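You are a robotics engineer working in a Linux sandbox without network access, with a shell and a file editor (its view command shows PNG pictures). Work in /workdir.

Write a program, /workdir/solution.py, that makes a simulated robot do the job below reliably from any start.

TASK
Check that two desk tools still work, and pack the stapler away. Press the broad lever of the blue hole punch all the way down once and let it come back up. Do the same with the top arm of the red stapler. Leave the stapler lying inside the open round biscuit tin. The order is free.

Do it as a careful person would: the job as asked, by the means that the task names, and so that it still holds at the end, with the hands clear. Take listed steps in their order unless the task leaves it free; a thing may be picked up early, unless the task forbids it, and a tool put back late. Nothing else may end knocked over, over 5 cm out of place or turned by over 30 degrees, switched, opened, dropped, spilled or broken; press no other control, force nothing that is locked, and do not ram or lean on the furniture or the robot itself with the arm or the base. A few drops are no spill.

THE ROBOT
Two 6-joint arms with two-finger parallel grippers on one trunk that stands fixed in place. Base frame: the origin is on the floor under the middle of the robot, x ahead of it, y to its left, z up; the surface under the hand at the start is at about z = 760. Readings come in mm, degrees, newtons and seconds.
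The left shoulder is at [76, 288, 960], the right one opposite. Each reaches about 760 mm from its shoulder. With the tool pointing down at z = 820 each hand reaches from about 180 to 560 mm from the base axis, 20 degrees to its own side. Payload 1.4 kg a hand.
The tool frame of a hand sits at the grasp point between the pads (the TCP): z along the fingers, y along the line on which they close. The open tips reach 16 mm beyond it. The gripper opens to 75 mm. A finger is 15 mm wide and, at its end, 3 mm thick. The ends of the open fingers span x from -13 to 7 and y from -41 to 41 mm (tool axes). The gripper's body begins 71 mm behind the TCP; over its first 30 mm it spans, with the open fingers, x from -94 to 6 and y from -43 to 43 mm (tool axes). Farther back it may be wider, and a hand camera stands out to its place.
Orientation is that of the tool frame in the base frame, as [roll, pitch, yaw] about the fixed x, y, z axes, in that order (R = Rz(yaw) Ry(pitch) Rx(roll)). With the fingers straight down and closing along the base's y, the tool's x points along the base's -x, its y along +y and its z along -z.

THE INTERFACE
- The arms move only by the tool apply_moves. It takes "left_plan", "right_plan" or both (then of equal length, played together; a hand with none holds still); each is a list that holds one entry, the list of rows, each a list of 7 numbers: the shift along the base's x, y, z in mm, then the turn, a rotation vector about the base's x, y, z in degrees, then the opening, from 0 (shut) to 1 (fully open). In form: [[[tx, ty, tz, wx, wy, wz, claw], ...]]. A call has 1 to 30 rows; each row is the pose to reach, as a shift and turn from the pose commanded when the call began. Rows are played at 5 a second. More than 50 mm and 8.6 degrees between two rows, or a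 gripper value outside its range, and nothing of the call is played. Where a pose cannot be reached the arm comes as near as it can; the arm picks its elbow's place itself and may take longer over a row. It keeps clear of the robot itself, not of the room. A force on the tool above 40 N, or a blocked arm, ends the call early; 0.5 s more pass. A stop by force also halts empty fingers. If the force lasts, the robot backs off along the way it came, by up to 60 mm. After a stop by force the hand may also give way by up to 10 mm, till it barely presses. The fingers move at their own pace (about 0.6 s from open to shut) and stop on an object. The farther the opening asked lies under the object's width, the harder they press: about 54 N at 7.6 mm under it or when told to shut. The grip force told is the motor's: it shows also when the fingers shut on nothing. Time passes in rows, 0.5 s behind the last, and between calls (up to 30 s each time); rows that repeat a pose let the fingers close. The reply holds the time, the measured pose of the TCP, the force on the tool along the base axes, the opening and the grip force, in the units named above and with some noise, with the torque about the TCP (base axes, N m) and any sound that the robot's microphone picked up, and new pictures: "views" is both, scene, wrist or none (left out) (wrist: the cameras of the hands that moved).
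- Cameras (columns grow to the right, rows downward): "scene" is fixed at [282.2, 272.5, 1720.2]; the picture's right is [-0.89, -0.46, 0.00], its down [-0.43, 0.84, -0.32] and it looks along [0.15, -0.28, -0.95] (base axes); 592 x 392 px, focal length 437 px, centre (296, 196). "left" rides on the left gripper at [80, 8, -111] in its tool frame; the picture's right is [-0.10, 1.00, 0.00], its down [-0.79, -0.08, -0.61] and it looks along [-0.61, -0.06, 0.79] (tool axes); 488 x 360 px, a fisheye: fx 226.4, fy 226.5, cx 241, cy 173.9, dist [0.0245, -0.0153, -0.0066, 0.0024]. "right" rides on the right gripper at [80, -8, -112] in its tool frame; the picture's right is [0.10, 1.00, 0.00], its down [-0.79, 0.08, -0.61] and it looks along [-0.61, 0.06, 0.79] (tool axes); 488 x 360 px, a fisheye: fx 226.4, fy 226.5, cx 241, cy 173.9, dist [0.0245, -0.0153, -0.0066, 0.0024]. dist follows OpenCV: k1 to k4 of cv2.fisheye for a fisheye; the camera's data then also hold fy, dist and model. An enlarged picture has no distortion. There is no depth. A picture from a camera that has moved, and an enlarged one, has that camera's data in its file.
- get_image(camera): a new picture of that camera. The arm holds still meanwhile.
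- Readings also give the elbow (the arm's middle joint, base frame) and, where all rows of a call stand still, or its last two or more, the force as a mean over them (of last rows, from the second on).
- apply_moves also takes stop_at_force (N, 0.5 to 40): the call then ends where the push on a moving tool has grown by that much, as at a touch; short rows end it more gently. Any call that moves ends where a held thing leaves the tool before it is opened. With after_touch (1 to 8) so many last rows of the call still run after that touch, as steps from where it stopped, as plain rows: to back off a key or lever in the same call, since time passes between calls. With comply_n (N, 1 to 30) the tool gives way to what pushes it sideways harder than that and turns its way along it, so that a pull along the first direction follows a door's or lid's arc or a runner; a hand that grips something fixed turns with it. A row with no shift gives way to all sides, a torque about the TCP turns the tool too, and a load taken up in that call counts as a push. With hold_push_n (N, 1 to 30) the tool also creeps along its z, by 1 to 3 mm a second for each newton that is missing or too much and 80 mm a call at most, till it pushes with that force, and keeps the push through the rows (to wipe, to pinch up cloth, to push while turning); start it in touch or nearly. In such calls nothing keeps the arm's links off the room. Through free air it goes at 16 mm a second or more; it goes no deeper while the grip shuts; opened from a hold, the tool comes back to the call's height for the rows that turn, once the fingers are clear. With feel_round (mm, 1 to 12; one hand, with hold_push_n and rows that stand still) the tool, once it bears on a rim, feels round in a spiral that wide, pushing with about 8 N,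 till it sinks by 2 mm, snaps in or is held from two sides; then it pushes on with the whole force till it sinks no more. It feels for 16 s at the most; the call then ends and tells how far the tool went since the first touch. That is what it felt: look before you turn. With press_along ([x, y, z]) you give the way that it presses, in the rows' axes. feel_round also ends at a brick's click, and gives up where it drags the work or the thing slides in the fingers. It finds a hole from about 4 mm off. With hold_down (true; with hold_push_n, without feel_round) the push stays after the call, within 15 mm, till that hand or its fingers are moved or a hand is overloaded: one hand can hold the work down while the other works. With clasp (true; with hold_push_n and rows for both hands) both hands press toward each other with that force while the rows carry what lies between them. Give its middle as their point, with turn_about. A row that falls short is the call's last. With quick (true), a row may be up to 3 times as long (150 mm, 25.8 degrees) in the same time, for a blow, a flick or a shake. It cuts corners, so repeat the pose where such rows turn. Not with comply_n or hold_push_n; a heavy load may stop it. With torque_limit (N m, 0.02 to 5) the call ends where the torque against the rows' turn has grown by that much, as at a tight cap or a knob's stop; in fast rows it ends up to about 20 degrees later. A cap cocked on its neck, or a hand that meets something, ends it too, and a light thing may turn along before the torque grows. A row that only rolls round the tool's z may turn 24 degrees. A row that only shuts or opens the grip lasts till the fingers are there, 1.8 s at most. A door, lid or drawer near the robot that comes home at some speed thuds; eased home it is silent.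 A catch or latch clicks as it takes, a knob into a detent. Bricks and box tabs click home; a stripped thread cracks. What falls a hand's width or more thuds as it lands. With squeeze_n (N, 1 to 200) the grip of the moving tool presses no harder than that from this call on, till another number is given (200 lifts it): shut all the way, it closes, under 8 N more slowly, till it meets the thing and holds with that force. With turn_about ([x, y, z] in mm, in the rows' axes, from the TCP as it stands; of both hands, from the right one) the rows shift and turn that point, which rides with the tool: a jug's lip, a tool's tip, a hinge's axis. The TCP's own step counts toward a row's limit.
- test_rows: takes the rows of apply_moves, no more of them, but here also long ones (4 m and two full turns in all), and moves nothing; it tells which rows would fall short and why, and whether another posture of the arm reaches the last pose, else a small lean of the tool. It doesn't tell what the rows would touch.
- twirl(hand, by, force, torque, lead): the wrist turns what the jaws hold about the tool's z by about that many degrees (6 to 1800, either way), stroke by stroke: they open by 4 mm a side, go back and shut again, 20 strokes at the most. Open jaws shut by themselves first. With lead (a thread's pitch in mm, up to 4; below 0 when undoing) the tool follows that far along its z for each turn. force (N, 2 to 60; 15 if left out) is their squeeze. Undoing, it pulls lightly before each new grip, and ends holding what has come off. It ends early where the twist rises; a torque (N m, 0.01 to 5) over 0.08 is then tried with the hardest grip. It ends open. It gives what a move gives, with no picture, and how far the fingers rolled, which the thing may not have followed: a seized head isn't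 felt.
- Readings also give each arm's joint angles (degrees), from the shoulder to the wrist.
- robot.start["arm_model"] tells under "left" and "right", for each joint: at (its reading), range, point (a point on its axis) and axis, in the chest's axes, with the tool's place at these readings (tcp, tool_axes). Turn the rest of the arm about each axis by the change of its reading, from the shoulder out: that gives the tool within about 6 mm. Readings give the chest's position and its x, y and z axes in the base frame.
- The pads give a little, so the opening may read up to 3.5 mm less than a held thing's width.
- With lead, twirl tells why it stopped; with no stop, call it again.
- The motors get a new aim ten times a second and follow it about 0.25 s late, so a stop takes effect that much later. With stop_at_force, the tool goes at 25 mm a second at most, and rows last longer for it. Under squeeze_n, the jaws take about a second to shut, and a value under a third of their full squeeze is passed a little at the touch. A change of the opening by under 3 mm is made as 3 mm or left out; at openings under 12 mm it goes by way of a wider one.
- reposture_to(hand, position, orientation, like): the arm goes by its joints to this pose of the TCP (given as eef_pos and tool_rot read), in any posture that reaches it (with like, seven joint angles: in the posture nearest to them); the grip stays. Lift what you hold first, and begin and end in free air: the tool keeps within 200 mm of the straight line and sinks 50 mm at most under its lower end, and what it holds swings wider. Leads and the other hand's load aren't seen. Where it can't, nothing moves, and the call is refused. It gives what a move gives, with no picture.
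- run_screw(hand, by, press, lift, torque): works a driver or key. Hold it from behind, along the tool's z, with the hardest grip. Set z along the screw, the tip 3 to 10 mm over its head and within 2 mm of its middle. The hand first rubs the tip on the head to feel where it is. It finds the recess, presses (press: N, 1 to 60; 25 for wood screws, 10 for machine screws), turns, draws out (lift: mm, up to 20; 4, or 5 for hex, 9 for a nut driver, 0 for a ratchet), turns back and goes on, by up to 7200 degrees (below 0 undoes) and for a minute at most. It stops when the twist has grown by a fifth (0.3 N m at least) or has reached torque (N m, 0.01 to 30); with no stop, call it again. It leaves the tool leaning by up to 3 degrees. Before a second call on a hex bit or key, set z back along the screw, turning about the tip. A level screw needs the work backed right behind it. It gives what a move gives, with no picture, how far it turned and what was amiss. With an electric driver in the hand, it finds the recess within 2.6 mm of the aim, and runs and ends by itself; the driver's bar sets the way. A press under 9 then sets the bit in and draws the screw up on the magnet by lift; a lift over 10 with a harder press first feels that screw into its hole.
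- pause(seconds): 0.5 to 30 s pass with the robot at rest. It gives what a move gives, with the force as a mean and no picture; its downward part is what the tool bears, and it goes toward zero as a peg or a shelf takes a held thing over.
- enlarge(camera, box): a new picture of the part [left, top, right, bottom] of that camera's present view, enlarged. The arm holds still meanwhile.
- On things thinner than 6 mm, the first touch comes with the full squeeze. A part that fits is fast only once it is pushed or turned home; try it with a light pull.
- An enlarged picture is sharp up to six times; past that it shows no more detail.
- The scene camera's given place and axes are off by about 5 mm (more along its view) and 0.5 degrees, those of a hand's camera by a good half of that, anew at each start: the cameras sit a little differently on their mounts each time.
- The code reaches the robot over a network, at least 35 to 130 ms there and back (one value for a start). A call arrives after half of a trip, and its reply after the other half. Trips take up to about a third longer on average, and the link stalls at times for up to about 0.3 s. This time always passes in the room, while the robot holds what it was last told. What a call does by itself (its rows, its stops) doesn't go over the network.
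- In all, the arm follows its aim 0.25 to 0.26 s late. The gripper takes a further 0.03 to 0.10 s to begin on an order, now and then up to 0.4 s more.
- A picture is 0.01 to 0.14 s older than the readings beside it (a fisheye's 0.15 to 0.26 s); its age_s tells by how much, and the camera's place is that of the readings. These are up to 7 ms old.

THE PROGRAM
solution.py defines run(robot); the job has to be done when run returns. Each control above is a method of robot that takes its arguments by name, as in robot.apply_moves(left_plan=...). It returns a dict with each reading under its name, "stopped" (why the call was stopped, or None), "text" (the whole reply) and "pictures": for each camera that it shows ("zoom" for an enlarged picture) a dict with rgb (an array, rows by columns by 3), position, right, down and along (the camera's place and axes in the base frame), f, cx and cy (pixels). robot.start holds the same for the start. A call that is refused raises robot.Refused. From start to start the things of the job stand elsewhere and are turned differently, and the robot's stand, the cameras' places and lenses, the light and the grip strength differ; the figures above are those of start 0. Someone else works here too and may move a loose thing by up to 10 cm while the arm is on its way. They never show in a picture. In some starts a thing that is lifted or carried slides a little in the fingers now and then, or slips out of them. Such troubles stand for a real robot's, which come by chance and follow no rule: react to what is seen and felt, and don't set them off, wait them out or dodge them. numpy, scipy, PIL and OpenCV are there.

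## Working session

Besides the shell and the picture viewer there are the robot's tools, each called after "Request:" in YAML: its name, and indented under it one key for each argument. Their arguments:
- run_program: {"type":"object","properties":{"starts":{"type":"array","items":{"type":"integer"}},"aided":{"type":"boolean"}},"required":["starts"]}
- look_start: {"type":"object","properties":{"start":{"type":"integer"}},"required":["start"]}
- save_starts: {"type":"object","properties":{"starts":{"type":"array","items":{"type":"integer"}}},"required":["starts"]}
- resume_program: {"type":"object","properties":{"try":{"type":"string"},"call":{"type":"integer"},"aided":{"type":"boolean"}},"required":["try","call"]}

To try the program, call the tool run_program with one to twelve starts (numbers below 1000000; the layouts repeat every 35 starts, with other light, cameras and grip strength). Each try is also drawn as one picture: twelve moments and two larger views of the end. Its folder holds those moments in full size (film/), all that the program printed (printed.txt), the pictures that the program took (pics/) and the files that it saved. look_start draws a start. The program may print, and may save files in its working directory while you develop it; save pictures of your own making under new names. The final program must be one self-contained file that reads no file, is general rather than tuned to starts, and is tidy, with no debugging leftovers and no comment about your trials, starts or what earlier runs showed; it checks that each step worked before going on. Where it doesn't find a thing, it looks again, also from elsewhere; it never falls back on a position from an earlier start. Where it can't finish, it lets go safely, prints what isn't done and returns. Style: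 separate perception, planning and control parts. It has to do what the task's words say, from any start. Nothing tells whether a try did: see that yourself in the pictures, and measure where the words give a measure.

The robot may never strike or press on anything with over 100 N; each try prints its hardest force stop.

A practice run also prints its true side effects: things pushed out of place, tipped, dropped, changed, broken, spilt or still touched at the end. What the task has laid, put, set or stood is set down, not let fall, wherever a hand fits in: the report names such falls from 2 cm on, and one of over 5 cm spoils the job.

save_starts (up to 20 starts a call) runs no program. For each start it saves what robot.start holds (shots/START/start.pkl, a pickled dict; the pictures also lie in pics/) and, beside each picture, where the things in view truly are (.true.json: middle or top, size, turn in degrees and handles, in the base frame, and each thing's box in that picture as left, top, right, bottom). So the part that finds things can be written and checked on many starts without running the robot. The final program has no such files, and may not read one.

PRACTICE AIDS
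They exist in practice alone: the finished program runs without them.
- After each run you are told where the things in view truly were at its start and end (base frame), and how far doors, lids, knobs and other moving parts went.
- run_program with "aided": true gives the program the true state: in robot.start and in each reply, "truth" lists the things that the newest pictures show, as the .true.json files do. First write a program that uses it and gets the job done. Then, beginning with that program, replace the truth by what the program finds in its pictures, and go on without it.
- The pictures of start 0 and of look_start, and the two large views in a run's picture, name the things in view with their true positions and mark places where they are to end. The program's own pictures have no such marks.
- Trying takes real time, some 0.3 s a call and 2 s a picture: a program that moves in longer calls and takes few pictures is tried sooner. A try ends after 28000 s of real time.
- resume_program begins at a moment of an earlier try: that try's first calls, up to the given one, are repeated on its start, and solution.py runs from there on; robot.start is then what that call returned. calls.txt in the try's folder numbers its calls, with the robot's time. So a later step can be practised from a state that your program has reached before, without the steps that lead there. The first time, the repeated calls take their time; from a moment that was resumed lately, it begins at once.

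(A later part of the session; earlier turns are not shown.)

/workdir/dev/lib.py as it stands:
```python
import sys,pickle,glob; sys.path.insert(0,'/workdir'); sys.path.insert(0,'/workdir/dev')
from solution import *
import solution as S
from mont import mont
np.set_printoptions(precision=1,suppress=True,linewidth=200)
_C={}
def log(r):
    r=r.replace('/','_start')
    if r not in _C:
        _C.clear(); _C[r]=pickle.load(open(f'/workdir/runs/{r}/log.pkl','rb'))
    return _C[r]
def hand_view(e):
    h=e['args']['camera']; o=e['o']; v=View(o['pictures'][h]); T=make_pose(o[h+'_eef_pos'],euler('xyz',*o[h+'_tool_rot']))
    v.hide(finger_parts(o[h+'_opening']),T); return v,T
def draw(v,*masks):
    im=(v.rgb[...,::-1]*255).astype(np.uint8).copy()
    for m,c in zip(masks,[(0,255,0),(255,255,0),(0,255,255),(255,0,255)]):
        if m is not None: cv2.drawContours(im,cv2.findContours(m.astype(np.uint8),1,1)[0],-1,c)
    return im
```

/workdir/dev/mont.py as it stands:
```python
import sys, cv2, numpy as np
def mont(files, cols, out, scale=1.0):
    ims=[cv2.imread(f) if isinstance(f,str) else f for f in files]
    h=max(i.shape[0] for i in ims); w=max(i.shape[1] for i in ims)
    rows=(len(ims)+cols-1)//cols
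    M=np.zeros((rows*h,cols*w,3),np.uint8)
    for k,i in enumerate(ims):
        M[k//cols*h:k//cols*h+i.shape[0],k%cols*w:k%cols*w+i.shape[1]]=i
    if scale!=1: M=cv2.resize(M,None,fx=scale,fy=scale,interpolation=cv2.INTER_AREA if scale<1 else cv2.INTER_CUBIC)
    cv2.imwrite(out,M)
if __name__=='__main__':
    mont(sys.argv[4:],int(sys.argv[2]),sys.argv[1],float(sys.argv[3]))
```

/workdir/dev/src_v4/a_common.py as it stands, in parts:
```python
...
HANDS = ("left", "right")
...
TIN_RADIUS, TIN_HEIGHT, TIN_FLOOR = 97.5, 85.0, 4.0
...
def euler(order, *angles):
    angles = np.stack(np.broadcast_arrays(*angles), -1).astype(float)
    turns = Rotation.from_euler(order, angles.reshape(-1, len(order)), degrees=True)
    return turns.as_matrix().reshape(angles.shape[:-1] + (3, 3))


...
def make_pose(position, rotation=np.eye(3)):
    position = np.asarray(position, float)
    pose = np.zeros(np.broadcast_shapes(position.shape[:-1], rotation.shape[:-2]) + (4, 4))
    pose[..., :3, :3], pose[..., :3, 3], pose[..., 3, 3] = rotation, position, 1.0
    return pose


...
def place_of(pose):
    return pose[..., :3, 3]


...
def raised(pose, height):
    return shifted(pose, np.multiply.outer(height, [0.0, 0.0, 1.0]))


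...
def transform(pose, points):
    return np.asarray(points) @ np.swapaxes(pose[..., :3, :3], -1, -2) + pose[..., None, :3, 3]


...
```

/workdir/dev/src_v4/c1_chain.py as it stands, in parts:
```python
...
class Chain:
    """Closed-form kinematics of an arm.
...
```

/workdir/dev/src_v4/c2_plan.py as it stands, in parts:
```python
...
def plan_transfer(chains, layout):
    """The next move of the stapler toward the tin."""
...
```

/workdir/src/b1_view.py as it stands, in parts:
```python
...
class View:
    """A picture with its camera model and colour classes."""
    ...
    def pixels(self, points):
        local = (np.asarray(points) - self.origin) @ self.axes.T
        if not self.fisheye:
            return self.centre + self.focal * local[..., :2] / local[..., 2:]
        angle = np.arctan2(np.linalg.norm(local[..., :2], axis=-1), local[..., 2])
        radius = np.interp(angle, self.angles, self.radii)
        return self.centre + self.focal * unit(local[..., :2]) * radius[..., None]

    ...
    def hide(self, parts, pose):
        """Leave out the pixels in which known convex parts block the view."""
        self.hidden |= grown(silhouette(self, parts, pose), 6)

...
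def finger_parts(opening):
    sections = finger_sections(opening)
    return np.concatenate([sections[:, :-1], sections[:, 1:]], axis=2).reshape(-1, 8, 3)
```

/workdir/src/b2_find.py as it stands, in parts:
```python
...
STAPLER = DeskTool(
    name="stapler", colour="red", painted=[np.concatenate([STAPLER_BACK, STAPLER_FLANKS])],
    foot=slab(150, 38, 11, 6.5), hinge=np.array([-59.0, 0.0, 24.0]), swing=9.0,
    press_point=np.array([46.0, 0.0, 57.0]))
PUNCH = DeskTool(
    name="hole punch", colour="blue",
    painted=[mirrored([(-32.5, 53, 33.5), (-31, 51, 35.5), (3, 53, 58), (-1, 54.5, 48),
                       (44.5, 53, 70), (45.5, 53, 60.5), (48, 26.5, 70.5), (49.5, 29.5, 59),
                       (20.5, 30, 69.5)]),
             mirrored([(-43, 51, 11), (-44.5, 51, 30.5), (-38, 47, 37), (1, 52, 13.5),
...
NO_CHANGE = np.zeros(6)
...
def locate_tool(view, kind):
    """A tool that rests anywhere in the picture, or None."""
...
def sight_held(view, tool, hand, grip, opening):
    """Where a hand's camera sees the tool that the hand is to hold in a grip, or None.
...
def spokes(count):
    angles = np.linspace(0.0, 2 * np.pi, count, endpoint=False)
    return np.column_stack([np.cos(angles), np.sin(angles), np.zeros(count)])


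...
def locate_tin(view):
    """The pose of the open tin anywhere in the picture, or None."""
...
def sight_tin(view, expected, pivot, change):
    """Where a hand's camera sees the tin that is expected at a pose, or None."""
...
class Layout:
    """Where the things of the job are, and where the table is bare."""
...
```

View /workdir/dev/m1.png

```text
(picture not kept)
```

Request:
run_program:
  starts: [10045,10046,10047,10048,10049,10050,10051,10052,10053,10054,10055,10056]

```text
start 10045: the program ran to its end; ended at 210 s after 158 calls; force stops 0; side effects: none; picture: runs/042_start10045/film.png
truly, at the start (base frame, mm): hole punch lever middle [530.0, 0.0, 818.0], turned to -0.0 degrees (shut 0.0, open 16.0); stapler arm middle [505.0, -152.0, 801.0], turned to -0.0 degrees (shut 0.0, open 9.0); stapler middle [506.0, -151.0, 776.0], turned -153.0 degrees; biscuit tin middle [499.0, 232.0, 802.0], turned 10.0 degrees; lid middle [520.0, 480.0, 777.0], turned -90.0 degrees; hole punch middle [540.0, 0.0, 779.0], turned -90.0 degrees; glue pot middle [755.0, 385.0, 783.0], turned -90.0 degrees; bone folder middle [754.0, 202.0, 763.0], turned -78.0 degrees; grey board middle [745.0, -155.0, 761.0], turned -4.0 degrees; ruler middle [730.0, -560.0, 761.0], turned -88.0 degrees; sponge middle [765.0, 530.0, 775.0]
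truly, at the end (base frame, mm): hole punch lever middle [530.0, 0.0, 818.0], turned to -0.0 degrees (shut 0.0, open 16.0); stapler arm middle [502.0, 232.0, 805.0], turned to -0.0 degrees (shut 0.0, open 9.0); stapler middle [501.0, 232.0, 780.0], turned -11.0 degrees; biscuit tin middle [499.0, 232.0, 802.0], turned 10.0 degrees; lid middle [520.0, 480.0, 777.0], turned -90.0 degrees
truly, parts that move: hole punch lever turns from 0 (shut) to 16 (open) degrees: -0 at the start, -0 to 16 on the way, -0 at the end; stapler arm turns from 0 (shut) to 9 (open) degrees: -0 at the start, -0 to 9 on the way, -0 at the end
Done.

start 10046: the program ran to its end; ended at 146 s after 120 calls; force stops 0; side effects: none; picture: runs/042_start10046/film.png
truly, at the start (base frame, mm): hole punch lever middle [430.0, -50.0, 818.0], turned to -0.0 degrees (shut 0.0, open 16.0); stapler arm middle [375.0, -278.0, 801.0], turned to -0.0 degrees (shut 0.0, open 9.0); stapler middle [376.0, -279.0, 776.0], turned 121.0 degrees; biscuit tin middle [396.0, 162.0, 802.0], turned 49.0 degrees; lid middle [420.0, 430.0, 777.0], turned -90.0 degrees; hole punch middle [440.0, -50.0, 779.0], turned -90.0 degrees; glue pot middle [655.0, 335.0, 783.0], turned -90.0 degrees
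truly, at the end (base frame, mm): hole punch lever middle [430.0, -50.0, 818.0], turned to -0.0 degrees (shut 0.0, open 16.0); stapler arm middle [395.0, 165.0, 805.0], turned to -0.0 degrees (shut 0.0, open 9.0); stapler middle [396.0, 166.0, 780.0], turned -130.0 degrees; biscuit tin middle [396.0, 162.0, 802.0], turned 49.0 degrees; lid middle [420.0, 430.0, 777.0], turned -90.0 degrees; ruler middle [630.0, -610.0, 761.0], turned -88.0 degrees; cotton rag middle [646.0, 624.0, 770.0], its own corners [[684.0, 668.0, 761.0], [737.0, 604.0, 761.0], [581.0, 543.0, 761.0], [607.0, 651.0, 765.0]], 64% lying open; glue pot middle [655.0, 335.0, 783.0], turned -90.0 degrees
truly, parts that move: hole punch lever turns from 0 (shut) to 16 (open) degrees: -0 at the start, -0 to 16 on the way, -0 at the end; stapler arm turns from 0 (shut) to 9 (open) degrees: -0 at the start, -0 to 9 on the way, -0 at the end
Done.

start 10047: the program ran to its end; ended at 237 s after 185 calls; force stops 0; side effects: none; picture: runs/042_start10047/film.png
truly, at the start (base frame, mm): hole punch lever middle [430.0, 0.0, 818.0], turned to -0.0 degrees (shut 0.0, open 16.0); stapler arm middle [444.0, -128.0, 801.0], turned to -0.0 degrees (shut 0.0, open 9.0); stapler middle [443.0, -128.0, 776.0], turned -8.0 degrees; biscuit tin middle [405.0, 223.0, 802.0], turned -63.0 degrees; lid middle [420.0, 480.0, 777.0], turned -90.0 degrees; glue pot middle [655.0, 385.0, 783.0], turned -90.0 degrees; bone folder middle [654.0, 202.0, 763.0], turned -78.0 degrees; grey board middle [645.0, -155.0, 761.0], turned -4.0 degrees; hole punch middle [440.0, 0.0, 779.0], turned -90.0 degrees; ruler middle [630.0, -560.0, 761.0], turned -88.0 degrees; sponge middle [665.0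, 530.0, 775.0]; eraser middle [630.0, 10.0, 766.0], turned -65.0 degrees; iron weight middle [778.0, -288.0, 799.0], turned -90.0 degrees; foil sheet middle [774.0, 365.0, 761.0], its own corners [[726.0, 440.0, 761.0], [723.0, 291.0, 760.0], [823.0, 289.0, 760.0], [825.0, 439.0, 761.0]], 100% lying open; pencil middle [685.0, 25.0, 764.0], turned -96.0 degrees
truly, at the end (base frame, mm): hole punch lever middle [430.0, 0.0, 818.0], turned to -0.0 degrees (shut 0.0, open 16.0); stapler arm middle [411.0, 222.0, 805.0], turned to -0.0 degrees (shut 0.0, open 9.0); stapler middle [409.0, 222.0, 780.0], turned -10.0 degrees; biscuit tin middle [405.0, 223.0, 802.0], turned -63.0 degrees; lid middle [420.0, 480.0, 777.0], turned -90.0 degrees; ruler middle [630.0, -560.0, 761.0], turned -88.0 degrees; sponge middle [665.0, 530.0, 775.0]; glue pot middle [655.0, 385.0, 783.0], turned -90.0 degrees; cotton rag middle [646.0, 674.0, 770.0], its own corners [[684.0, 718.0, 761.0], [737.0, 655.0, 761.0], [581.0, 593.0, 761.0], [607.0, 701.0, 765.0]], 64% lying open
truly, parts that move: hole punch lever turns from 0 (shut) to 16 (open) degrees: -0 at the start, -0 to 16 on the way, -0 at the end; stapler arm turns from 0 (shut) to 9 (open) degrees: -0 at the start, -0 to 9 on the way, -0 at the end
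Setback: the stapler did not go all the way down.
Done.

start 10048: the program ran to its end; ended at 145 s after 116 calls; force stops 0; side effects: none; picture: runs/042_start10048/film.png
truly, at the start (base frame, mm): hole punch lever middle [480.0, -50.0, 818.0], turned to -0.0 degrees (shut 0.0, open 16.0); stapler arm middle [408.0, -239.0, 801.0], turned to -0.0 degrees (shut 0.0, open 9.0); stapler middle [407.0, -238.0, 776.0], turned -63.0 degrees; biscuit tin middle [448.0, 159.0, 802.0], turned -124.0 degrees; lid middle [470.0, 430.0, 777.0], turned -90.0 degrees; hole punch middle [490.0, -50.0, 779.0], turned -90.0 degrees; glue pot middle [705.0, 335.0, 783.0], turned -90.0 degrees; grey board middle [695.0, -205.0, 761.0], turned -4.0 degrees; bone folder middle [704.0, 152.0, 763.0], turned -78.0 degrees; sponge middle [715.0, 480.0, 775.0]; eraser middle [680.0, -40.0, 766.0], turned -65.0 degrees; ruler middle [680.0, -610.0, 761.0], turned -88.0 degrees; foil sheet middle [824.0, 315.0, 761.0], its own corners [[776.0, 390.0, 761.0], [773.0, 241.0, 760.0], [873.0, 239.0, 760.0], [875.0, 389.0, 761.0]], 100% lying open; iron weight middle [828.0, -338.0, 799.0], turned -90.0 degrees
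truly, at the end (base frame, mm): hole punch lever middle [480.0, -50.0, 818.0], turned to -0.0 degrees (shut 0.0, open 16.0); stapler arm middle [454.0, 161.0, 805.0], turned to -0.0 degrees (shut 0.0, open 9.0); stapler middle [453.0, 160.0, 780.0], turned 49.0 degrees; biscuit tin middle [448.0, 159.0, 802.0], turned -124.0 degrees; lid middle [470.0, 430.0, 777.0], turned -90.0 degrees
truly, parts that move: hole punch lever turns from 0 (shut) to 16 (open) degrees: -0 at the start, -0 to 16 on the way, -0 at the end; stapler arm turns from 0 (shut) to 9 (open) degrees: -0 at the start, -0 to 9 on the way, -0 at the end
Done.

start 10049: the program ran to its end; ended at 432 s after 320 calls; force stops 0; side effects: none; picture: runs/042_start10049/film.png
truly, at the start (base frame, mm): hole punch lever middle [430.0, 0.0, 818.0], turned to -0.0 degrees (shut 0.0, open 16.0); stapler arm middle [384.0, -142.0, 801.0], turned to -0.0 degrees (shut 0.0, open 9.0); stapler middle [385.0, -141.0, 776.0], turned -150.0 degrees; biscuit tin middle [475.0, 198.0, 802.0], turned 175.0 degrees; lid middle [420.0, 480.0, 777.0], turned -90.0 degrees; glue pot middle [655.0, 385.0, 783.0], turned -90.0 degrees; bone folder middle [654.0, 202.0, 763.0], turned -78.0 degrees; grey board middle [645.0, -155.0, 761.0], turned -4.0 degrees; hole punch middle [440.0, 0.0, 779.0], turned -90.0 degrees; sponge middle [665.0, 530.0, 775.0]; ruler middle [630.0, -560.0, 761.0], turned -88.0 degrees; eraser middle [630.0, 10.0, 766.0], turned -65.0 degrees; iron weight middle [778.0, -288.0, 799.0], turned -90.0 degrees; foil sheet middle [774.0, 365.0, 761.0], its own corners [[726.0, 440.0, 761.0], [723.0, 291.0, 760.0], [823.0, 289.0, 760.0], [825.0, 439.0, 761.0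]], 100% lying open; pencil middle [685.0, 25.0, 764.0], turned -96.0 degrees
truly, at the end (base frame, mm): hole punch lever middle [430.0, 0.0, 818.0], turned to -0.0 degrees (shut 0.0, open 16.0); stapler arm middle [476.0, 198.0, 805.0], turned to -0.0 degrees (shut 0.0, open 9.0); stapler middle [477.0, 197.0, 780.0], turned 160.0 degrees; biscuit tin middle [475.0, 198.0, 802.0], turned 175.0 degrees; lid middle [420.0, 480.0, 777.0], turned -90.0 degrees; ruler middle [630.0, -560.0, 761.0], turned -88.0 degrees; sponge middle [665.0, 530.0, 775.0]; glue pot middle [655.0, 385.0, 783.0], turned -90.0 degrees
truly, parts that move: hole punch lever turns from 0 (shut) to 16 (open) degrees: -0 at the start, -0 to 16 on the way, -0 at the end; stapler arm turns from 0 (shut) to 9 (open) degrees: -0 at the start, -0 to 9 on the way, -0 at the end; front board turns from 90 (shut) to 0 (open) degrees: 0 at the start, 0 to 0 on the way, 0 at the end; cover spine turns from 90 (shut) to 0 (open) degrees: -0 at the start, -0 to -0 on the way, -0 at the end
Setback: the tin is not where it was.
Setback: stopped in row 8 (left hand): the held thing left the tool; the commanded pose is now the measured one.
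Setback: stopped in row 5 (left hand): the held thing left the tool; the commanded pose is now the measured one.
Done.

start 10050: the program ran to its end; ended at 306 s after 240 calls; force stops 0; side effects: none; picture: runs/042_start10050/film.png
truly, at the start (base frame, mm): hole punch lever middle [480.0, -50.0, 818.0], turned to -0.0 degrees (shut 0.0, open 16.0); stapler arm middle [528.0, -253.0, 801.0], turned to -0.0 degrees (shut 0.0, open 9.0); stapler middle [527.0, -252.0, 776.0], turned -30.0 degrees; biscuit tin middle [472.0, 172.0, 802.0], turned 81.0 degrees; lid middle [470.0, 430.0, 777.0], turned -90.0 degrees; hole punch middle [490.0, -50.0, 779.0], turned -90.0 degrees; glue pot middle [705.0, 335.0, 783.0], turned -90.0 degrees; grey board middle [695.0, -205.0, 761.0], turned -4.0 degrees; bone folder middle [704.0, 152.0, 763.0], turned -78.0 degrees; sponge middle [715.0, 480.0, 775.0]; eraser middle [680.0, -40.0, 766.0], turned -65.0 degrees; ruler middle [680.0, -610.0, 761.0], turned -88.0 degrees; iron weight middle [828.0, -338.0, 799.0], turned -90.0 degrees; foil sheet middle [824.0, 315.0, 761.0], its own corners [[776.0, 390.0, 761.0], [773.0, 241.0, 760.0], [873.0, 239.0, 760.0], [875.0, 389.0, 761.0]], 100% lying open
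truly, at the end (base frame, mm): hole punch lever middle [480.0, -50.0, 818.0], turned to -0.0 degrees (shut 0.0, open 16.0); stapler arm middle [477.0, 172.0, 805.0], turned to -0.0 degrees (shut 0.0, open 9.0); stapler middle [476.0, 171.0, 780.0], turned 50.0 degrees; biscuit tin middle [472.0, 172.0, 802.0], turned 81.0 degrees; lid middle [470.0, 430.0, 777.0], turned -90.0 degrees; ruler middle [680.0, -610.0, 761.0], turned -88.0 degrees
truly, parts that move: hole punch lever turns from 0 (shut) to 16 (open) degrees: -0 at the start, -0 to 16 on the way, -0 at the end; stapler arm turns from 0 (shut) to 9 (open) degrees: -0 at the start, -0 to 9 on the way, -0 at the end; third signature turns from 0 (shut) to 175 (open) degrees: -0 at the start, -0 to -0 on the way, -0 at the end; fifth signature turns from 0 (shut) to 175 (open) degrees: -0 at the start, -0 to -0 on the way, -0 at the end; fourth signature turns from 0 (shut) to 175 (open) degrees: -0 at the start, -0 to -0 on the way, -0 at the end
Setback: stopped in row 5 (right hand): the held thing left the tool; the commanded pose is now the measured one.
Setback: the stapler is not where it was.
Setback: stopped in row 8 (left hand): the held thing left the tool; the commanded pose is now the measured one.
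Done.

start 10051: the program ran to its end; ended at 190 s after 141 calls; force stops 0; side effects: none; picture: runs/042_start10051/film.png
truly, at the start (base frame, mm): hole punch lever middle [530.0, -100.0, 818.0], turned to -0.0 degrees (shut 0.0, open 16.0); stapler arm middle [445.0, -271.0, 801.0], turned to -0.0 degrees (shut 0.0, open 9.0); stapler middle [446.0, -270.0, 776.0], turned -112.0 degrees; biscuit tin middle [488.0, 132.0, 802.0], turned -69.0 degrees; lid middle [520.0, 380.0, 777.0], turned -90.0 degrees; hole punch middle [540.0, -100.0, 779.0], turned -90.0 degrees
truly, at the end (base frame, mm): hole punch lever middle [530.0, -100.0, 818.0], turned to -0.0 degrees (shut 0.0, open 16.0); stapler arm middle [490.0, 131.0, 805.0], turned to -0.0 degrees (shut 0.0, open 9.0); stapler middle [491.0, 132.0, 780.0], turned -129.0 degrees; biscuit tin middle [488.0, 132.0, 802.0], turned -69.0 degrees; lid middle [520.0, 380.0, 777.0], turned -90.0 degrees
truly, parts that move: hole punch lever turns from 0 (shut) to 16 (open) degrees: -0 at the start, -0 to 16 on the way, -0 at the end; stapler arm turns from 0 (shut) to 9 (open) degrees: -0 at the start, -0 to 9 on the way, -0 at the end
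Setback: the stapler is not where it was.
Done.

start 10052: the program ran to its end; ended at 211 s after 165 calls; force stops 0; side effects: none; picture: runs/042_start10052/film.png
truly, at the start (base frame, mm): hole punch lever middle [480.0, 0.0, 818.0], turned to -0.0 degrees (shut 0.0, open 16.0); stapler arm middle [546.0, -188.0, 801.0], turned to -0.0 degrees (shut 0.0, open 9.0); stapler middle [545.0, -189.0, 776.0], turned 32.0 degrees; biscuit tin middle [438.0, 200.0, 802.0], turned -9.0 degrees; lid middle [470.0, 480.0, 777.0], turned -90.0 degrees; glue pot middle [705.0, 385.0, 783.0], turned -90.0 degrees; hole punch middle [490.0, 0.0, 779.0], turned -90.0 degrees; bone folder middle [704.0, 202.0, 763.0], turned -78.0 degrees; grey board middle [695.0, -155.0, 761.0], turned -4.0 degrees; ruler middle [680.0, -560.0, 761.0], turned -88.0 degrees; sponge middle [715.0, 530.0, 775.0]; eraser middle [680.0, 10.0, 766.0], turned -65.0 degrees; iron weight middle [828.0, -288.0, 799.0], turned -90.0 degrees; foil sheet middle [824.0, 365.0, 761.0], its own corners [[776.0, 440.0, 761.0], [773.0, 291.0, 760.0], [873.0, 289.0, 760.0], [875.0, 439.0, 761.0]], 100% lying open
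truly, at the end (base frame, mm): hole punch lever middle [480.0, 0.0, 818.0], turned to -0.0 degrees (shut 0.0, open 16.0); stapler arm middle [441.0, 203.0, 805.0], turned to -0.0 degrees (shut 0.0, open 9.0); stapler middle [442.0, 203.0, 780.0], turned 170.0 degrees; biscuit tin middle [438.0, 200.0, 802.0], turned -9.0 degrees; lid middle [470.0, 480.0, 777.0], turned -90.0 degrees; ruler middle [680.0, -560.0, 761.0], turned -88.0 degrees
truly, parts that move: hole punch lever turns from 0 (shut) to 16 (open) degrees: -0 at the start, -0 to 16 on the way, -0 at the end; stapler arm turns from 0 (shut) to 9 (open) degrees: -0 at the start, -0 to 9 on the way, -0 at the end; fifth signature turns from 0 (shut) to 175 (open) degrees: -0 at the start, -0 to -0 on the way, -0 at the end; third signature turns from 0 (shut) to 175 (open) degrees: -0 at the start, -0 to -0 on the way, -0 at the end; fourth signature turns from 0 (shut) to 175 (open) degrees: -0 at the start, -0 to -0 on the way, -0 at the end
Done.

start 10053: the program ran to its end; ended at 162 s after 121 calls; force stops 0; side effects: none; picture: runs/042_start10053/film.png
truly, at the start (base frame, mm): hole punch lever middle [480.0, -50.0, 818.0], turned to -0.0 degrees (shut 0.0, open 16.0); stapler arm middle [418.0, -270.0, 801.0], turned to -0.0 degrees (shut 0.0, open 9.0); stapler middle [417.0, -271.0, 776.0], turned 50.0 degrees; biscuit tin middle [454.0, 191.0, 802.0], turned 163.0 degrees; lid middle [470.0, 430.0, 777.0], turned -90.0 degrees; hole punch middle [490.0, -50.0, 779.0], turned -90.0 degrees
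truly, at the end (base frame, mm): hole punch lever middle [480.0, -50.0, 818.0], turned to -0.0 degrees (shut 0.0, open 16.0); stapler arm middle [458.0, 195.0, 805.0], turned to -0.0 degrees (shut 0.0, open 9.0); stapler middle [457.0, 194.0, 780.0], turned 51.0 degrees; biscuit tin middle [454.0, 191.0, 802.0], turned 163.0 degrees; lid middle [470.0, 430.0, 777.0], turned -90.0 degrees
truly, parts that move: hole punch lever turns from 0 (shut) to 16 (open) degrees: -0 at the start, -0 to 16 on the way, -0 at the end; stapler arm turns from 0 (shut) to 9 (open) degrees: -0 at the start, -0 to 9 on the way, -0 at the end
Done.

start 10054: the program ran to its end; ended at 226 s after 182 calls; force stops 0; side effects: none; picture: runs/042_start10054/film.png
truly, at the start (base frame, mm): hole punch lever middle [480.0, -50.0, 818.0], turned to -0.0 degrees (shut 0.0, open 16.0); stapler arm middle [398.0, -259.0, 801.0], turned to -0.0 degrees (shut 0.0, open 9.0); stapler middle [397.0, -260.0, 776.0], turned 63.0 degrees; biscuit tin middle [414.0, 217.0, 802.0], turned -91.0 degrees; lid middle [470.0, 430.0, 777.0], turned -90.0 degrees; hole punch middle [490.0, -50.0, 779.0], turned -90.0 degrees; glue pot middle [705.0, 335.0, 783.0], turned -90.0 degrees; grey board middle [695.0, -205.0, 761.0], turned -4.0 degrees; bone folder middle [704.0, 152.0, 763.0], turned -78.0 degrees; sponge middle [715.0, 480.0, 775.0]; eraser middle [680.0, -40.0, 766.0], turned -65.0 degrees; ruler middle [680.0, -610.0, 761.0], turned -88.0 degrees; foil sheet middle [824.0, 315.0, 761.0], its own corners [[776.0, 390.0, 761.0], [773.0, 241.0, 760.0], [873.0, 239.0, 760.0], [875.0, 389.0, 761.0]], 100% lying open; iron weight middle [828.0, -338.0, 799.0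], turned -90.0 degrees
truly, at the end (base frame, mm): hole punch lever middle [480.0, -50.0, 818.0], turned to -0.0 degrees (shut 0.0, open 16.0); stapler arm middle [412.0, 219.0, 805.0], turned to -0.0 degrees (shut 0.0, open 9.0); stapler middle [414.0, 219.0, 780.0], turned 171.0 degrees; biscuit tin middle [414.0, 217.0, 802.0], turned -91.0 degrees; lid middle [470.0, 430.0, 777.0], turned -90.0 degrees
truly, parts that move: hole punch lever turns from 0 (shut) to 16 (open) degrees: -0 at the start, -0 to 16 on the way, -0 at the end; stapler arm turns from 0 (shut) to 9 (open) degrees: -0 at the start, -0 to 9 on the way, -0 at the end
Setback: the stapler is not where it was.
Done.

start 10055: the program ran to its end; ended at 204 s after 159 calls; force stops 0; side effects: none; picture: runs/042_start10055/film.png
truly, at the start (base frame, mm): hole punch lever middle [480.0, 0.0, 818.0], turned to -0.0 degrees (shut 0.0, open 16.0); stapler arm middle [546.0, -143.0, 801.0], turned to -0.0 degrees (shut 0.0, open 9.0); stapler middle [545.0, -144.0, 776.0], turned 57.0 degrees; biscuit tin middle [474.0, 208.0, 802.0], turned -35.0 degrees; lid middle [470.0, 480.0, 777.0], turned -90.0 degrees; glue pot middle [705.0, 385.0, 783.0], turned -90.0 degrees; hole punch middle [490.0, 0.0, 779.0], turned -90.0 degrees; bone folder middle [704.0, 202.0, 763.0], turned -78.0 degrees; grey board middle [695.0, -155.0, 761.0], turned -4.0 degrees; ruler middle [680.0, -560.0, 761.0], turned -88.0 degrees; sponge middle [715.0, 530.0, 775.0]; eraser middle [680.0, 10.0, 766.0], turned -65.0 degrees; iron weight middle [828.0, -288.0, 799.0], turned -90.0 degrees; foil sheet middle [824.0, 365.0, 761.0], its own corners [[776.0, 440.0, 761.0], [773.0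, 291.0, 760.0], [873.0, 289.0, 760.0], [875.0, 439.0, 761.0]], 100% lying open
truly, at the end (base frame, mm): hole punch lever middle [480.0, 0.0, 818.0], turned to -0.0 degrees (shut 0.0, open 16.0); stapler arm middle [475.0, 210.0, 805.0], turned to -0.0 degrees (shut 0.0, open 9.0); stapler middle [477.0, 210.0, 780.0], turned 170.0 degrees; biscuit tin middle [474.0, 208.0, 802.0], turned -35.0 degrees; lid middle [470.0, 480.0, 777.0], turned -90.0 degrees; ruler middle [680.0, -560.0, 761.0], turned -88.0 degrees
truly, parts that move: hole punch lever turns from 0 (shut) to 16 (open) degrees: -0 at the start, -0 to 16 on the way, -0 at the end; stapler arm turns from 0 (shut) to 9 (open) degrees: -0 at the start, -0 to 9 on the way, -0 at the end; third signature turns from 0 (shut) to 175 (open) degrees: -0 at the start, -0 to -0 on the way, -0 at the end; fifth signature turns from 0 (shut) to 175 (open) degrees: -0 at the start, -0 to -0 on the way, -0 at the end; fourth signature turns from 0 (shut) to 175 (open) degrees: -0 at the start, -0 to -0 on the way, -0 at the end
Done.

start 10056: the program ran to its end; ended at 148 s after 120 calls; force stops 0; side effects: none; picture: runs/042_start10056/film.png
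truly, at the start (base frame, mm): hole punch lever middle [430.0, -50.0, 818.0], turned to -0.0 degrees (shut 0.0, open 16.0); stapler arm middle [411.0, -281.0, 801.0], turned to -0.0 degrees (shut 0.0, open 9.0); stapler middle [412.0, -282.0, 776.0], turned 113.0 degrees; biscuit tin middle [427.0, 151.0, 802.0], turned -174.0 degrees; lid middle [420.0, 430.0, 777.0], turned -90.0 degrees; hole punch middle [440.0, -50.0, 779.0], turned -90.0 degrees; glue pot middle [655.0, 335.0, 783.0], turned -90.0 degrees; grey board middle [645.0, -205.0, 761.0], turned -4.0 degrees; bone folder middle [654.0, 152.0, 763.0], turned -78.0 degrees; sponge middle [665.0, 480.0, 775.0]; eraser middle [630.0, -40.0, 766.0], turned -65.0 degrees; iron weight middle [778.0, -338.0, 799.0], turned -90.0 degrees; foil sheet middle [774.0, 315.0, 761.0], its own corners [[726.0, 390.0, 761.0], [723.0, 241.0, 760.0], [823.0, 239.0, 760.0], [825.0, 389.0, 761.0]], 100% lying open; ruler middle [630.0, -610.0, 761.0], turned -88.0 degrees; pencil middle [685.0, -25.0, 764.0], turned -96.0 degrees; cotton rag middle [646.0, 624.0, 770.0], its own corners [[684.0, 668.0, 761.0], [737.0, 605.0, 761.0], [581.0, 543.0, 761.0], [607.0, 651.0, 765.0]], 64% lying open
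truly, at the end (base frame, mm): hole punch lever middle [430.0, -50.0, 818.0], turned to -0.0 degrees (shut 0.0, open 16.0); stapler arm middle [425.0, 154.0, 805.0], turned to -0.0 degrees (shut 0.0, open 9.0); stapler middle [426.0, 155.0, 780.0], turned -130.0 degrees; biscuit tin middle [427.0, 151.0, 802.0], turned -174.0 degrees; lid middle [420.0, 430.0, 777.0], turned -90.0 degrees; ruler middle [630.0, -610.0, 761.0], turned -88.0 degrees; sponge middle [665.0, 480.0, 775.0]; cotton rag middle [646.0, 624.0, 770.0], its own corners [[684.0, 668.0, 761.0], [737.0, 605.0, 761.0], [581.0, 543.0, 761.0], [607.0, 651.0, 765.0]], 64% lying open; glue pot middle [655.0, 335.0, 783.0], turned -90.0 degrees
truly, parts that move: hole punch lever turns from 0 (shut) to 16 (open) degrees: -0 at the start, -0 to 16 on the way, -0 at the end; stapler arm turns from 0 (shut) to 9 (open) degrees: -0 at the start, -0 to 9 on the way, -0 at the end
Done.
```

```bash
cd /workdir && for s in 10047 10049; do ls runs/042_start$s/pics | grep png | sed 's/.png//' | tr '\n' ' '; echo; done; sed -n 28,88p runs/042_start10047/calls.txt | awk '{printf "%s:%s:%s  ", $1,$2,substr($4,1,3)}'; echo; cat dev/hook8.py; cat dev/build.sh
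```

```text
000_left 000_right 000_scene 003_scene 004_zoom 005_zoom 010_left 013_left 021_left 033_left 036_scene 037_zoom 038_zoom 043_right 046_right 053_right 064_scene 065_zoom 066_zoom 071_right 075_right 084_right 097_right 100_scene 101_zoom 102_zoom 107_right 111_right 116_right 121_right 125_right 130_right 133_right 148_scene 149_zoom 150_zoom 155_left 159_left 165_left 168_left 172_left 176_left 180_left 187_left 191_left 195_left 198_left 212_scene 213_zoom 214_zoom 
000_left 000_right 000_scene 003_scene 004_zoom 005_zoom 010_left 014_left 021_left 034_left 037_scene 038_zoom 039_zoom 044_right 047_right 054_right 068_right 071_scene 072_zoom 073_zoom 078_right 081_right 086_right 091_right 096_right 100_right 104_right 120_scene 121_zoom 122_zoom 127_left 131_left 136_left 140_left 145_left 148_left 153_left 157_left 162_left 184_scene 185_zoom 186_zoom 190_left 195_left 199_left 203_left 208_left 213_left 218_scene 219_zoom 220_zoom 224_left 229_left 233_left 237_left 241_left 247_left 251_scene 252_zoom 253_zoom 258_right 261_right 266_right 270_right 274_right 278_right 283_right 296_scene 297_zoom 298_zoom 302_left 306_left 311_left 314_left 318_left 323_left 328_left 333_left 338_left 342_left 345_left 357_scene 358_zoom 359_zoom 
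28:38.1:get  29:42.3:app  30:42.4:get  31:42.5:enl  32:42.8:enl  33:44.8:app  34:48.2:app  35:49.3:pau  36:49.5:get  37:50.7:app  38:51.8:pau  39:52.0:get  40:53.2:app  41:55.0:app  42:56.5:app  43:57.7:app  44:58.8:pau  45:58.9:get  46:60.4:app  47:61.8:app  48:63.5:app  49:65.5:app  50:67.1:app  51:68.8:app  52:72.1:app  53:72.2:get  54:72.3:enl  55:72.7:enl  56:75.1:app  57:78.3:app  58:79.4:pau  59:79.5:get  60:80.8:app  61:82.0:app  62:83.1:pau  63:83.2:get  64:84.5:app  65:85.8:app  66:87.6:app  67:89.0:app  68:90.2:app  69:91.3:pau  70:91.5:get  71:92.9:app  72:94.4:app  73:95.8:app  74:97.2:app  75:98.7:app  76:100.1:app  77:102.9:app  78:104.5:app  79:106.4:app  80:107.5:pau  81:107.6:get  82:110.7:app  83:110.8:get  84:111.0:enl  85:111.3:enl  86:115.2:app  87:118.5:app  88:119.6:pau  

_init=Job.__init__
def _i(self,robot):
    robot.start.setdefault('arm_model',{'left': {'at': [0.14, 26.64, 0.0, 93.22, 59.92, 89.57, -0.28], 'range': [[-148.0, 173.0], [-88.0, 118.0], [0.0, 0.0], [2.0, 175.0], [-88.0, 88.0], [2.0, 178.0], [-118.0, 118.0]], 'point': [[60.0, 300.0, -40.9], [80.0, 299.9, 0.0], [80.0, 299.9, 0.0], [198.4, 299.6, 236.0], [440.7, 299.0, 166.0], [480.5, 299.0, 92.2], [441.1, 298.8, 56.7]], 'axis': [[0.0, 0.0, -1.0], [0.0025, 1.0, 0.0], [0.0, 0.0, 0.0], [0.0025, 1.0, 0.0], [0.0025, 1.0, 0.0], [1.0, -0.0025, 0.0039], [-0.0038, 0.0076, 1.0]], 'slides': [False, False, False, False, False, False, False], 'tcp': [397.7, 298.1, -74.4], 'tool_axes': [[-1.0, 0.0073, -0.0039], [0.0074, 0.9999, -0.0076], [0.0038, -0.0076, -1.0]]}, 'right': {'at': [0.29, 26.8, 0.0, 93.26, 59.82, 90.37, -0.33], 'range': [[-148.0, 173.0], [-88.0, 118.0], [0.0, 0.0], [2.0, 175.0], [-88.0, 88.0], [2.0, 178.0], [-118.0, 118.0]], 'point': [[60.0, -300.0, -40.9], [80.0, -299.9, 0.0], [80.0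, -299.9, 0.0], [199.0, -299.3, 235.6], [441.1, -298.0, 164.8], [480.8, -297.8, 90.9], [441.4, -298.3, 55.5]], 'axis': [[0.0, 0.0, 1.0], [-0.0051, 1.0, 0.0], [0.0, 0.0, 0.0], [-0.0051, 1.0, 0.0], [-0.0051, 1.0, 0.0], [-1.0, -0.0051, -0.0021], [0.0021, -0.0064, -1.0]], 'slides': [False, False, False, False, False, False, False], 'tcp': [397.6, -299.6, -75.5], 'tool_axes': [[-0.9999, -0.0109, -0.002], [-0.0109, 0.9999, -0.0064], [0.0021, -0.0064, -1.0]]}}); _init(self,robot)
Job.__init__=_i
Job.press=lambda self,kind,leeway: True
Job.ATTEMPTS=3
cd /workdir; cat src/a_common.py dev/note.py src/b1_view.py src/b2_find.py src/c1_chain.py src/c2_plan.py src/d1_arm.py src/d2_job.py dev/tap.py dev/wrap.py $1 > solution.py; python3 -c "import solution"
```

View /workdir/runs/042_start10047/film.png

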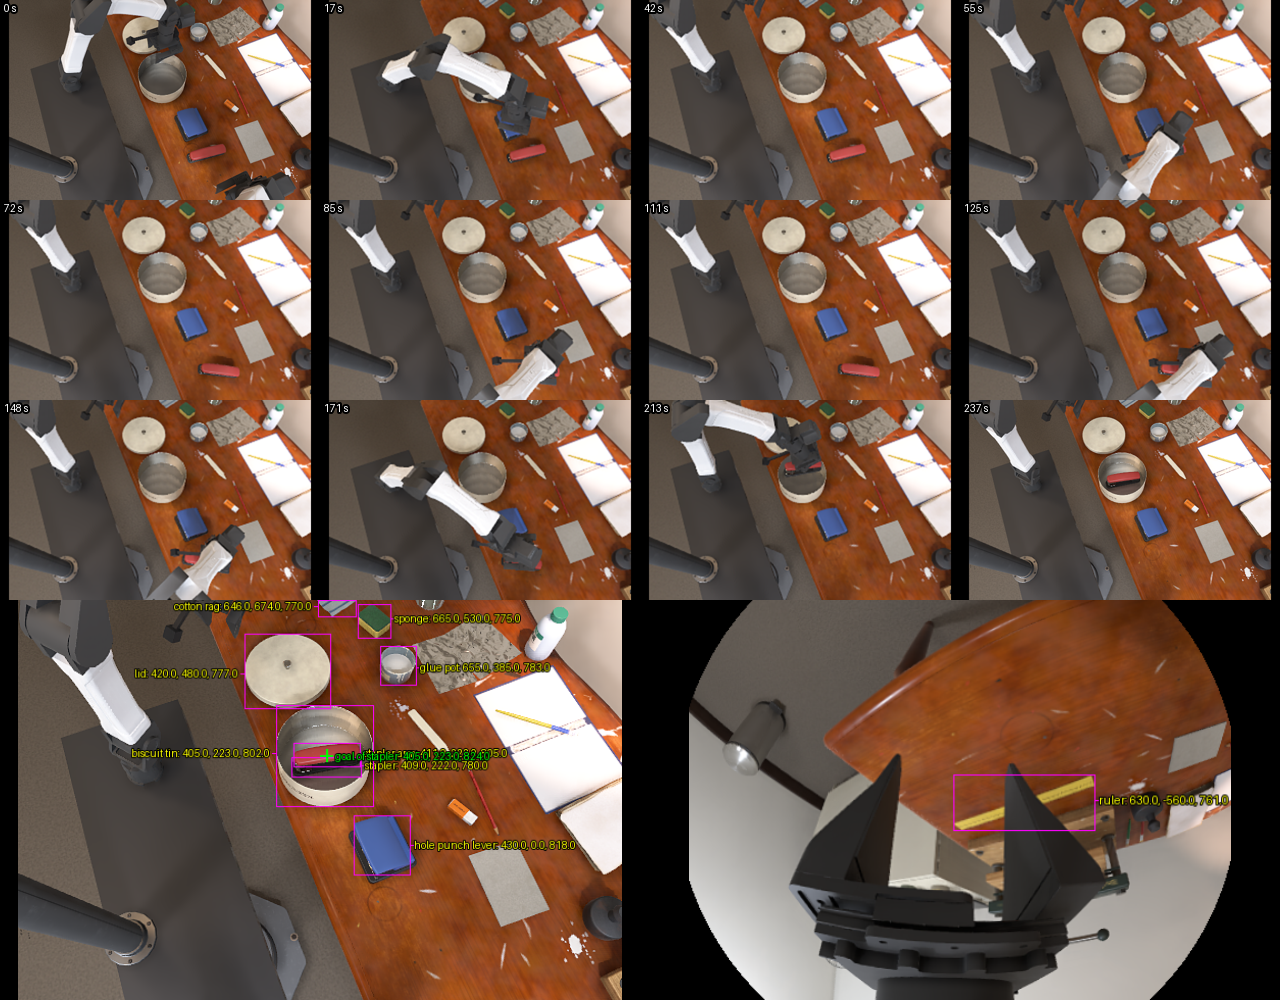

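```bash
cd /workdir && cmp solution.py dev/final_v5.py && cat > solution.py <<'EOF'
def run(robot):
    s = robot.start
    print(s["right_eef_pos"], s["right_force"], s["stopped"], "thud" in s["text"])
EOF
cd runs/042_start10049/pics && python3 /workdir/dev/mont.py /workdir/dev/m1.png 3 0.9 153_left.png 157_left.png 162_left.png
```

```text
(no output)
```

Request:
resume_program:
  try: "042_start10047"
  call: 46

```text
start 10047: the program ran to its end; ended at 60 s after 0 calls; force stops 0; side effects: none; picture: runs/043_start10047/film.png
truly, at the start (base frame, mm): hole punch lever middle [430.0, 0.0, 818.0], turned to -0.0 degrees (shut 0.0, open 16.0); stapler arm middle [444.0, -128.0, 801.0], turned to -0.0 degrees (shut 0.0, open 9.0); stapler middle [443.0, -128.0, 776.0], turned -8.0 degrees; biscuit tin middle [405.0, 223.0, 802.0], turned -63.0 degrees; lid middle [420.0, 480.0, 777.0], turned -90.0 degrees; glue pot middle [655.0, 385.0, 783.0], turned -90.0 degrees; bone folder middle [654.0, 202.0, 763.0], turned -78.0 degrees; grey board middle [645.0, -155.0, 761.0], turned -4.0 degrees; hole punch middle [440.0, 0.0, 779.0], turned -90.0 degrees; ruler middle [630.0, -560.0, 761.0], turned -88.0 degrees; sponge middle [665.0, 530.0, 775.0]; eraser middle [630.0, 10.0, 766.0], turned -65.0 degrees; iron weight middle [778.0, -288.0, 799.0], turned -90.0 degrees; foil sheet middle [774.0, 365.0, 761.0], its own corners [[726.0, 440.0, 761.0], [723.0, 291.0, 760.0], [823.0, 289.0, 760.0], [825.0, 439.0, 761.0]], 100% lying open; pencil middle [685.0, 25.0, 764.0], turned -96.0 degrees
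truly, at the end (base frame, mm): hole punch lever middle [430.0, 0.0, 818.0], turned to -0.0 degrees (shut 0.0, open 16.0); stapler arm middle [455.0, -184.0, 801.0], turned to -0.0 degrees (shut 0.0, open 9.0); stapler middle [454.0, -184.0, 776.0], turned -24.0 degrees; biscuit tin middle [405.0, 223.0, 802.0], turned -63.0 degrees; hole punch middle [440.0, 0.0, 779.0], turned -90.0 degrees; lid middle [420.0, 480.0, 777.0], turned -90.0 degrees; grey board middle [645.0, -155.0, 761.0], turned -4.0 degrees; eraser middle [630.0, 10.0, 766.0], turned -65.0 degrees; pencil middle [685.0, 25.0, 764.0], turned -96.0 degrees; sponge middle [665.0, 530.0, 775.0]; glue pot middle [655.0, 385.0, 783.0], turned -90.0 degrees; iron weight middle [778.0, -288.0, 799.0], turned -90.0 degrees; bone folder middle [654.0, 202.0, 763.0], turned -78.0 degrees; cotton rag middle [646.0, 674.0, 770.0], its own corners [[684.0, 718.0, 761.0], [737.0, 655.0, 761.0], [581.0, 593.0, 761.0], [607.0, 701.0, 765.0]], 64% lying open
truly, parts that move: hole punch lever turns from 0 (shut) to 16 (open) degrees: -0 at the start, -0 to 16 on the way, -0 at the end; stapler arm turns from 0 (shut) to 9 (open) degrees: -0 at the start, -0 to -0 on the way, -0 at the end
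[385.3, -118.8, 839.5] [0.3, 0.9, 2.2] None False
```

Request:
resume_program:
  try: "042_start10047"
  call: 52

```text
start 10047: the program ran to its end; ended at 72 s after 0 calls; force stops 0; side effects: none; picture: runs/044_start10047/film.png
truly, at the start (base frame, mm): hole punch lever middle [430.0, 0.0, 818.0], turned to -0.0 degrees (shut 0.0, open 16.0); stapler arm middle [444.0, -128.0, 801.0], turned to -0.0 degrees (shut 0.0, open 9.0); stapler middle [443.0, -128.0, 776.0], turned -8.0 degrees; biscuit tin middle [405.0, 223.0, 802.0], turned -63.0 degrees; lid middle [420.0, 480.0, 777.0], turned -90.0 degrees; glue pot middle [655.0, 385.0, 783.0], turned -90.0 degrees; bone folder middle [654.0, 202.0, 763.0], turned -78.0 degrees; grey board middle [645.0, -155.0, 761.0], turned -4.0 degrees; hole punch middle [440.0, 0.0, 779.0], turned -90.0 degrees; ruler middle [630.0, -560.0, 761.0], turned -88.0 degrees; sponge middle [665.0, 530.0, 775.0]; eraser middle [630.0, 10.0, 766.0], turned -65.0 degrees; iron weight middle [778.0, -288.0, 799.0], turned -90.0 degrees; foil sheet middle [774.0, 365.0, 761.0], its own corners [[726.0, 440.0, 761.0], [723.0, 291.0, 760.0], [823.0, 289.0, 760.0], [825.0, 439.0, 761.0]], 100% lying open; pencil middle [685.0, 25.0, 764.0], turned -96.0 degrees
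truly, at the end (base frame, mm): hole punch lever middle [430.0, 0.0, 818.0], turned to -0.0 degrees (shut 0.0, open 16.0); stapler arm middle [458.0, -203.0, 801.0], turned to -0.0 degrees (shut 0.0, open 9.0); stapler middle [457.0, -202.0, 776.0], turned -28.0 degrees; biscuit tin middle [405.0, 223.0, 802.0], turned -63.0 degrees; lid middle [420.0, 480.0, 777.0], turned -90.0 degrees; ruler middle [630.0, -560.0, 761.0], turned -88.0 degrees; sponge middle [665.0, 530.0, 775.0]; glue pot middle [655.0, 385.0, 783.0], turned -90.0 degrees; cotton rag middle [646.0, 674.0, 770.0], its own corners [[684.0, 718.0, 761.0], [737.0, 655.0, 761.0], [581.0, 593.0, 761.0], [607.0, 701.0, 765.0]], 64% lying open
truly, parts that move: hole punch lever turns from 0 (shut) to 16 (open) degrees: -0 at the start, -0 to -0 on the way, -0 at the end; stapler arm turns from 0 (shut) to 9 (open) degrees: -0 at the start, -0 to -0 on the way, -0 at the end
[294.0, -497.6, 970.4] [0.8, 1.4, -0.5] None False
```

```bash
cd /workdir && cp dev/final_v5.py solution.py && md5sum solution.py
```

```text
3d7a6c42ca0663f5cdce5110929e7a93  solution.py
```

View /workdir/dev/m1.png

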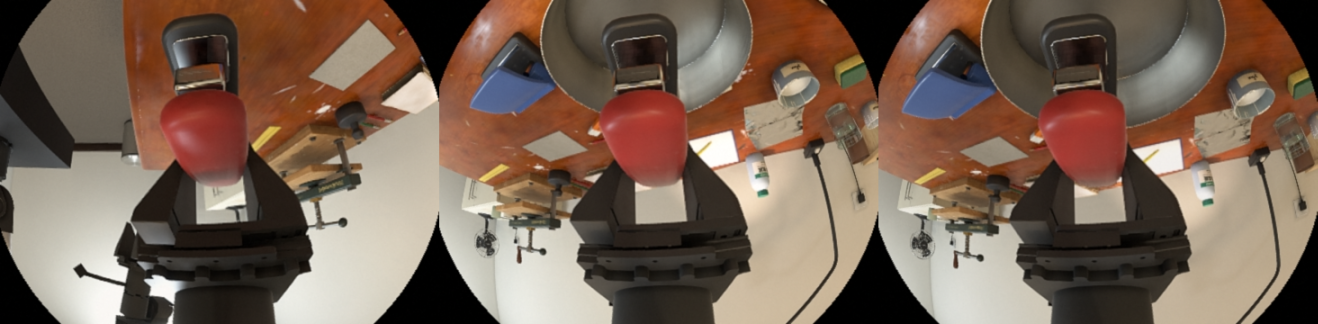

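Request:
save_starts:
  starts: [10049]

```text
shots/10049: start.pkl, pics/000_scene.true.json, pics/000_right.true.json, pics/000_left.true.json
```

```bash
cd /workdir/dev && cat > t33.py <<'EOF'
from lib import *
import json
from PIL import Image
st=pickle.load(open('/workdir/shots/10049/start.pkl','rb'))
def cam(p): return make_pose(p['position'],np.array([p['right'],p['down'],p['along']]).T)
M=np.linalg.inv(cam(st['pictures']['left']))@make_pose(st['left_eef_pos'],euler('xyz',*st['left_tool_rot']))
D='/workdir/runs/042_start10049/pics/'
def pic(n):
    p=json.load(open(D+n+'.json')); p['rgb']=np.array(Image.open(D+n+'.png').convert('RGB')); return p
chains={h:Chain(st['arm_model'][h],np.array(st['chest position'])) for h in HANDS}
ims=[]
for k,ns in ((120,(157,162)),(296,(333,338,342))):
    scene=View(pic(f'{k}_scene'))
    lay=Layout(scene,locate_tool(View(pic(f'{k+1}_zoom')),PUNCH),locate_tool(View(pic(f'{k+2}_zoom')),STAPLER),locate_tin(scene))
    tr=plan_transfer(chains,lay); print(tr.hand,place_of(lay.tin))
    ch=NO_CHANGE
    for n in ns:
        p=pic(f'{n}_left'); v=View(p); T=cam(p)@M
        u,_,w=np.linalg.svd(T[:3,:3]); T[:3,:3]=u@w
        v.hide(finger_parts(34.7),T); s=sight_held(v,STAPLER,T,tr.grip,34.7); v.hide([STAPLER.corners],s.pose)
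        s=sight_tin(v,lay.tin,make_pose(place_of(T)),ch)
        print(n,place_of(T),None if s is None else (s.change,round(s.misfit,2),place_of(raised(s.pose,85))))
        im=draw(v,v.hidden)
        if s is not None:
            ch=s.change
            for q in v.pixels(transform(s.pose,TIN_RADIUS*spokes(120)+[0,0,TIN_HEIGHT])): cv2.circle(im,tuple(q.round().astype(int).tolist()),1,(255,0,255),-1)
        ims.append(im[:200,60:440])
mont(ims,3,'m1.png',1.1)
EOF
python3 t33.py
```

```text
left [470.3 187.4 760. ]
157 [486.7 197.6 930.3] (array([ 19.9, -10.1,  -7.3,   3. ,   2.6,   0. ]), np.float64(0.62), array([482.1, 186.5, 836.9]))
162 [492.5 176.8 904.1] (array([ 5. ,  7.6, -4.1, -0.4,  1.6, -0. ]), np.float64(0.59), array([471.1, 194.1, 841.3]))
left [470.5 187.3 760. ]
333 [482.7 197.1 938.2] (array([ 6.7,  8.6, -4. , -0.1,  2. , -0. ]), np.float64(0.6), array([470.9, 195.5, 841.3]))
338 [476.8 196.4 911. ] (array([ 9.5, 10.6, -5.6, -1.4,  2.1,  0. ]), np.float64(0.55), array([474.3, 194.2, 839.4]))
342 [481.4 198.  891.3] (array([11.1, 11.4, -6.9, -1.9,  2.7, -0. ]), np.float64(0.54), array([475.1, 194.2, 838.3]))
```

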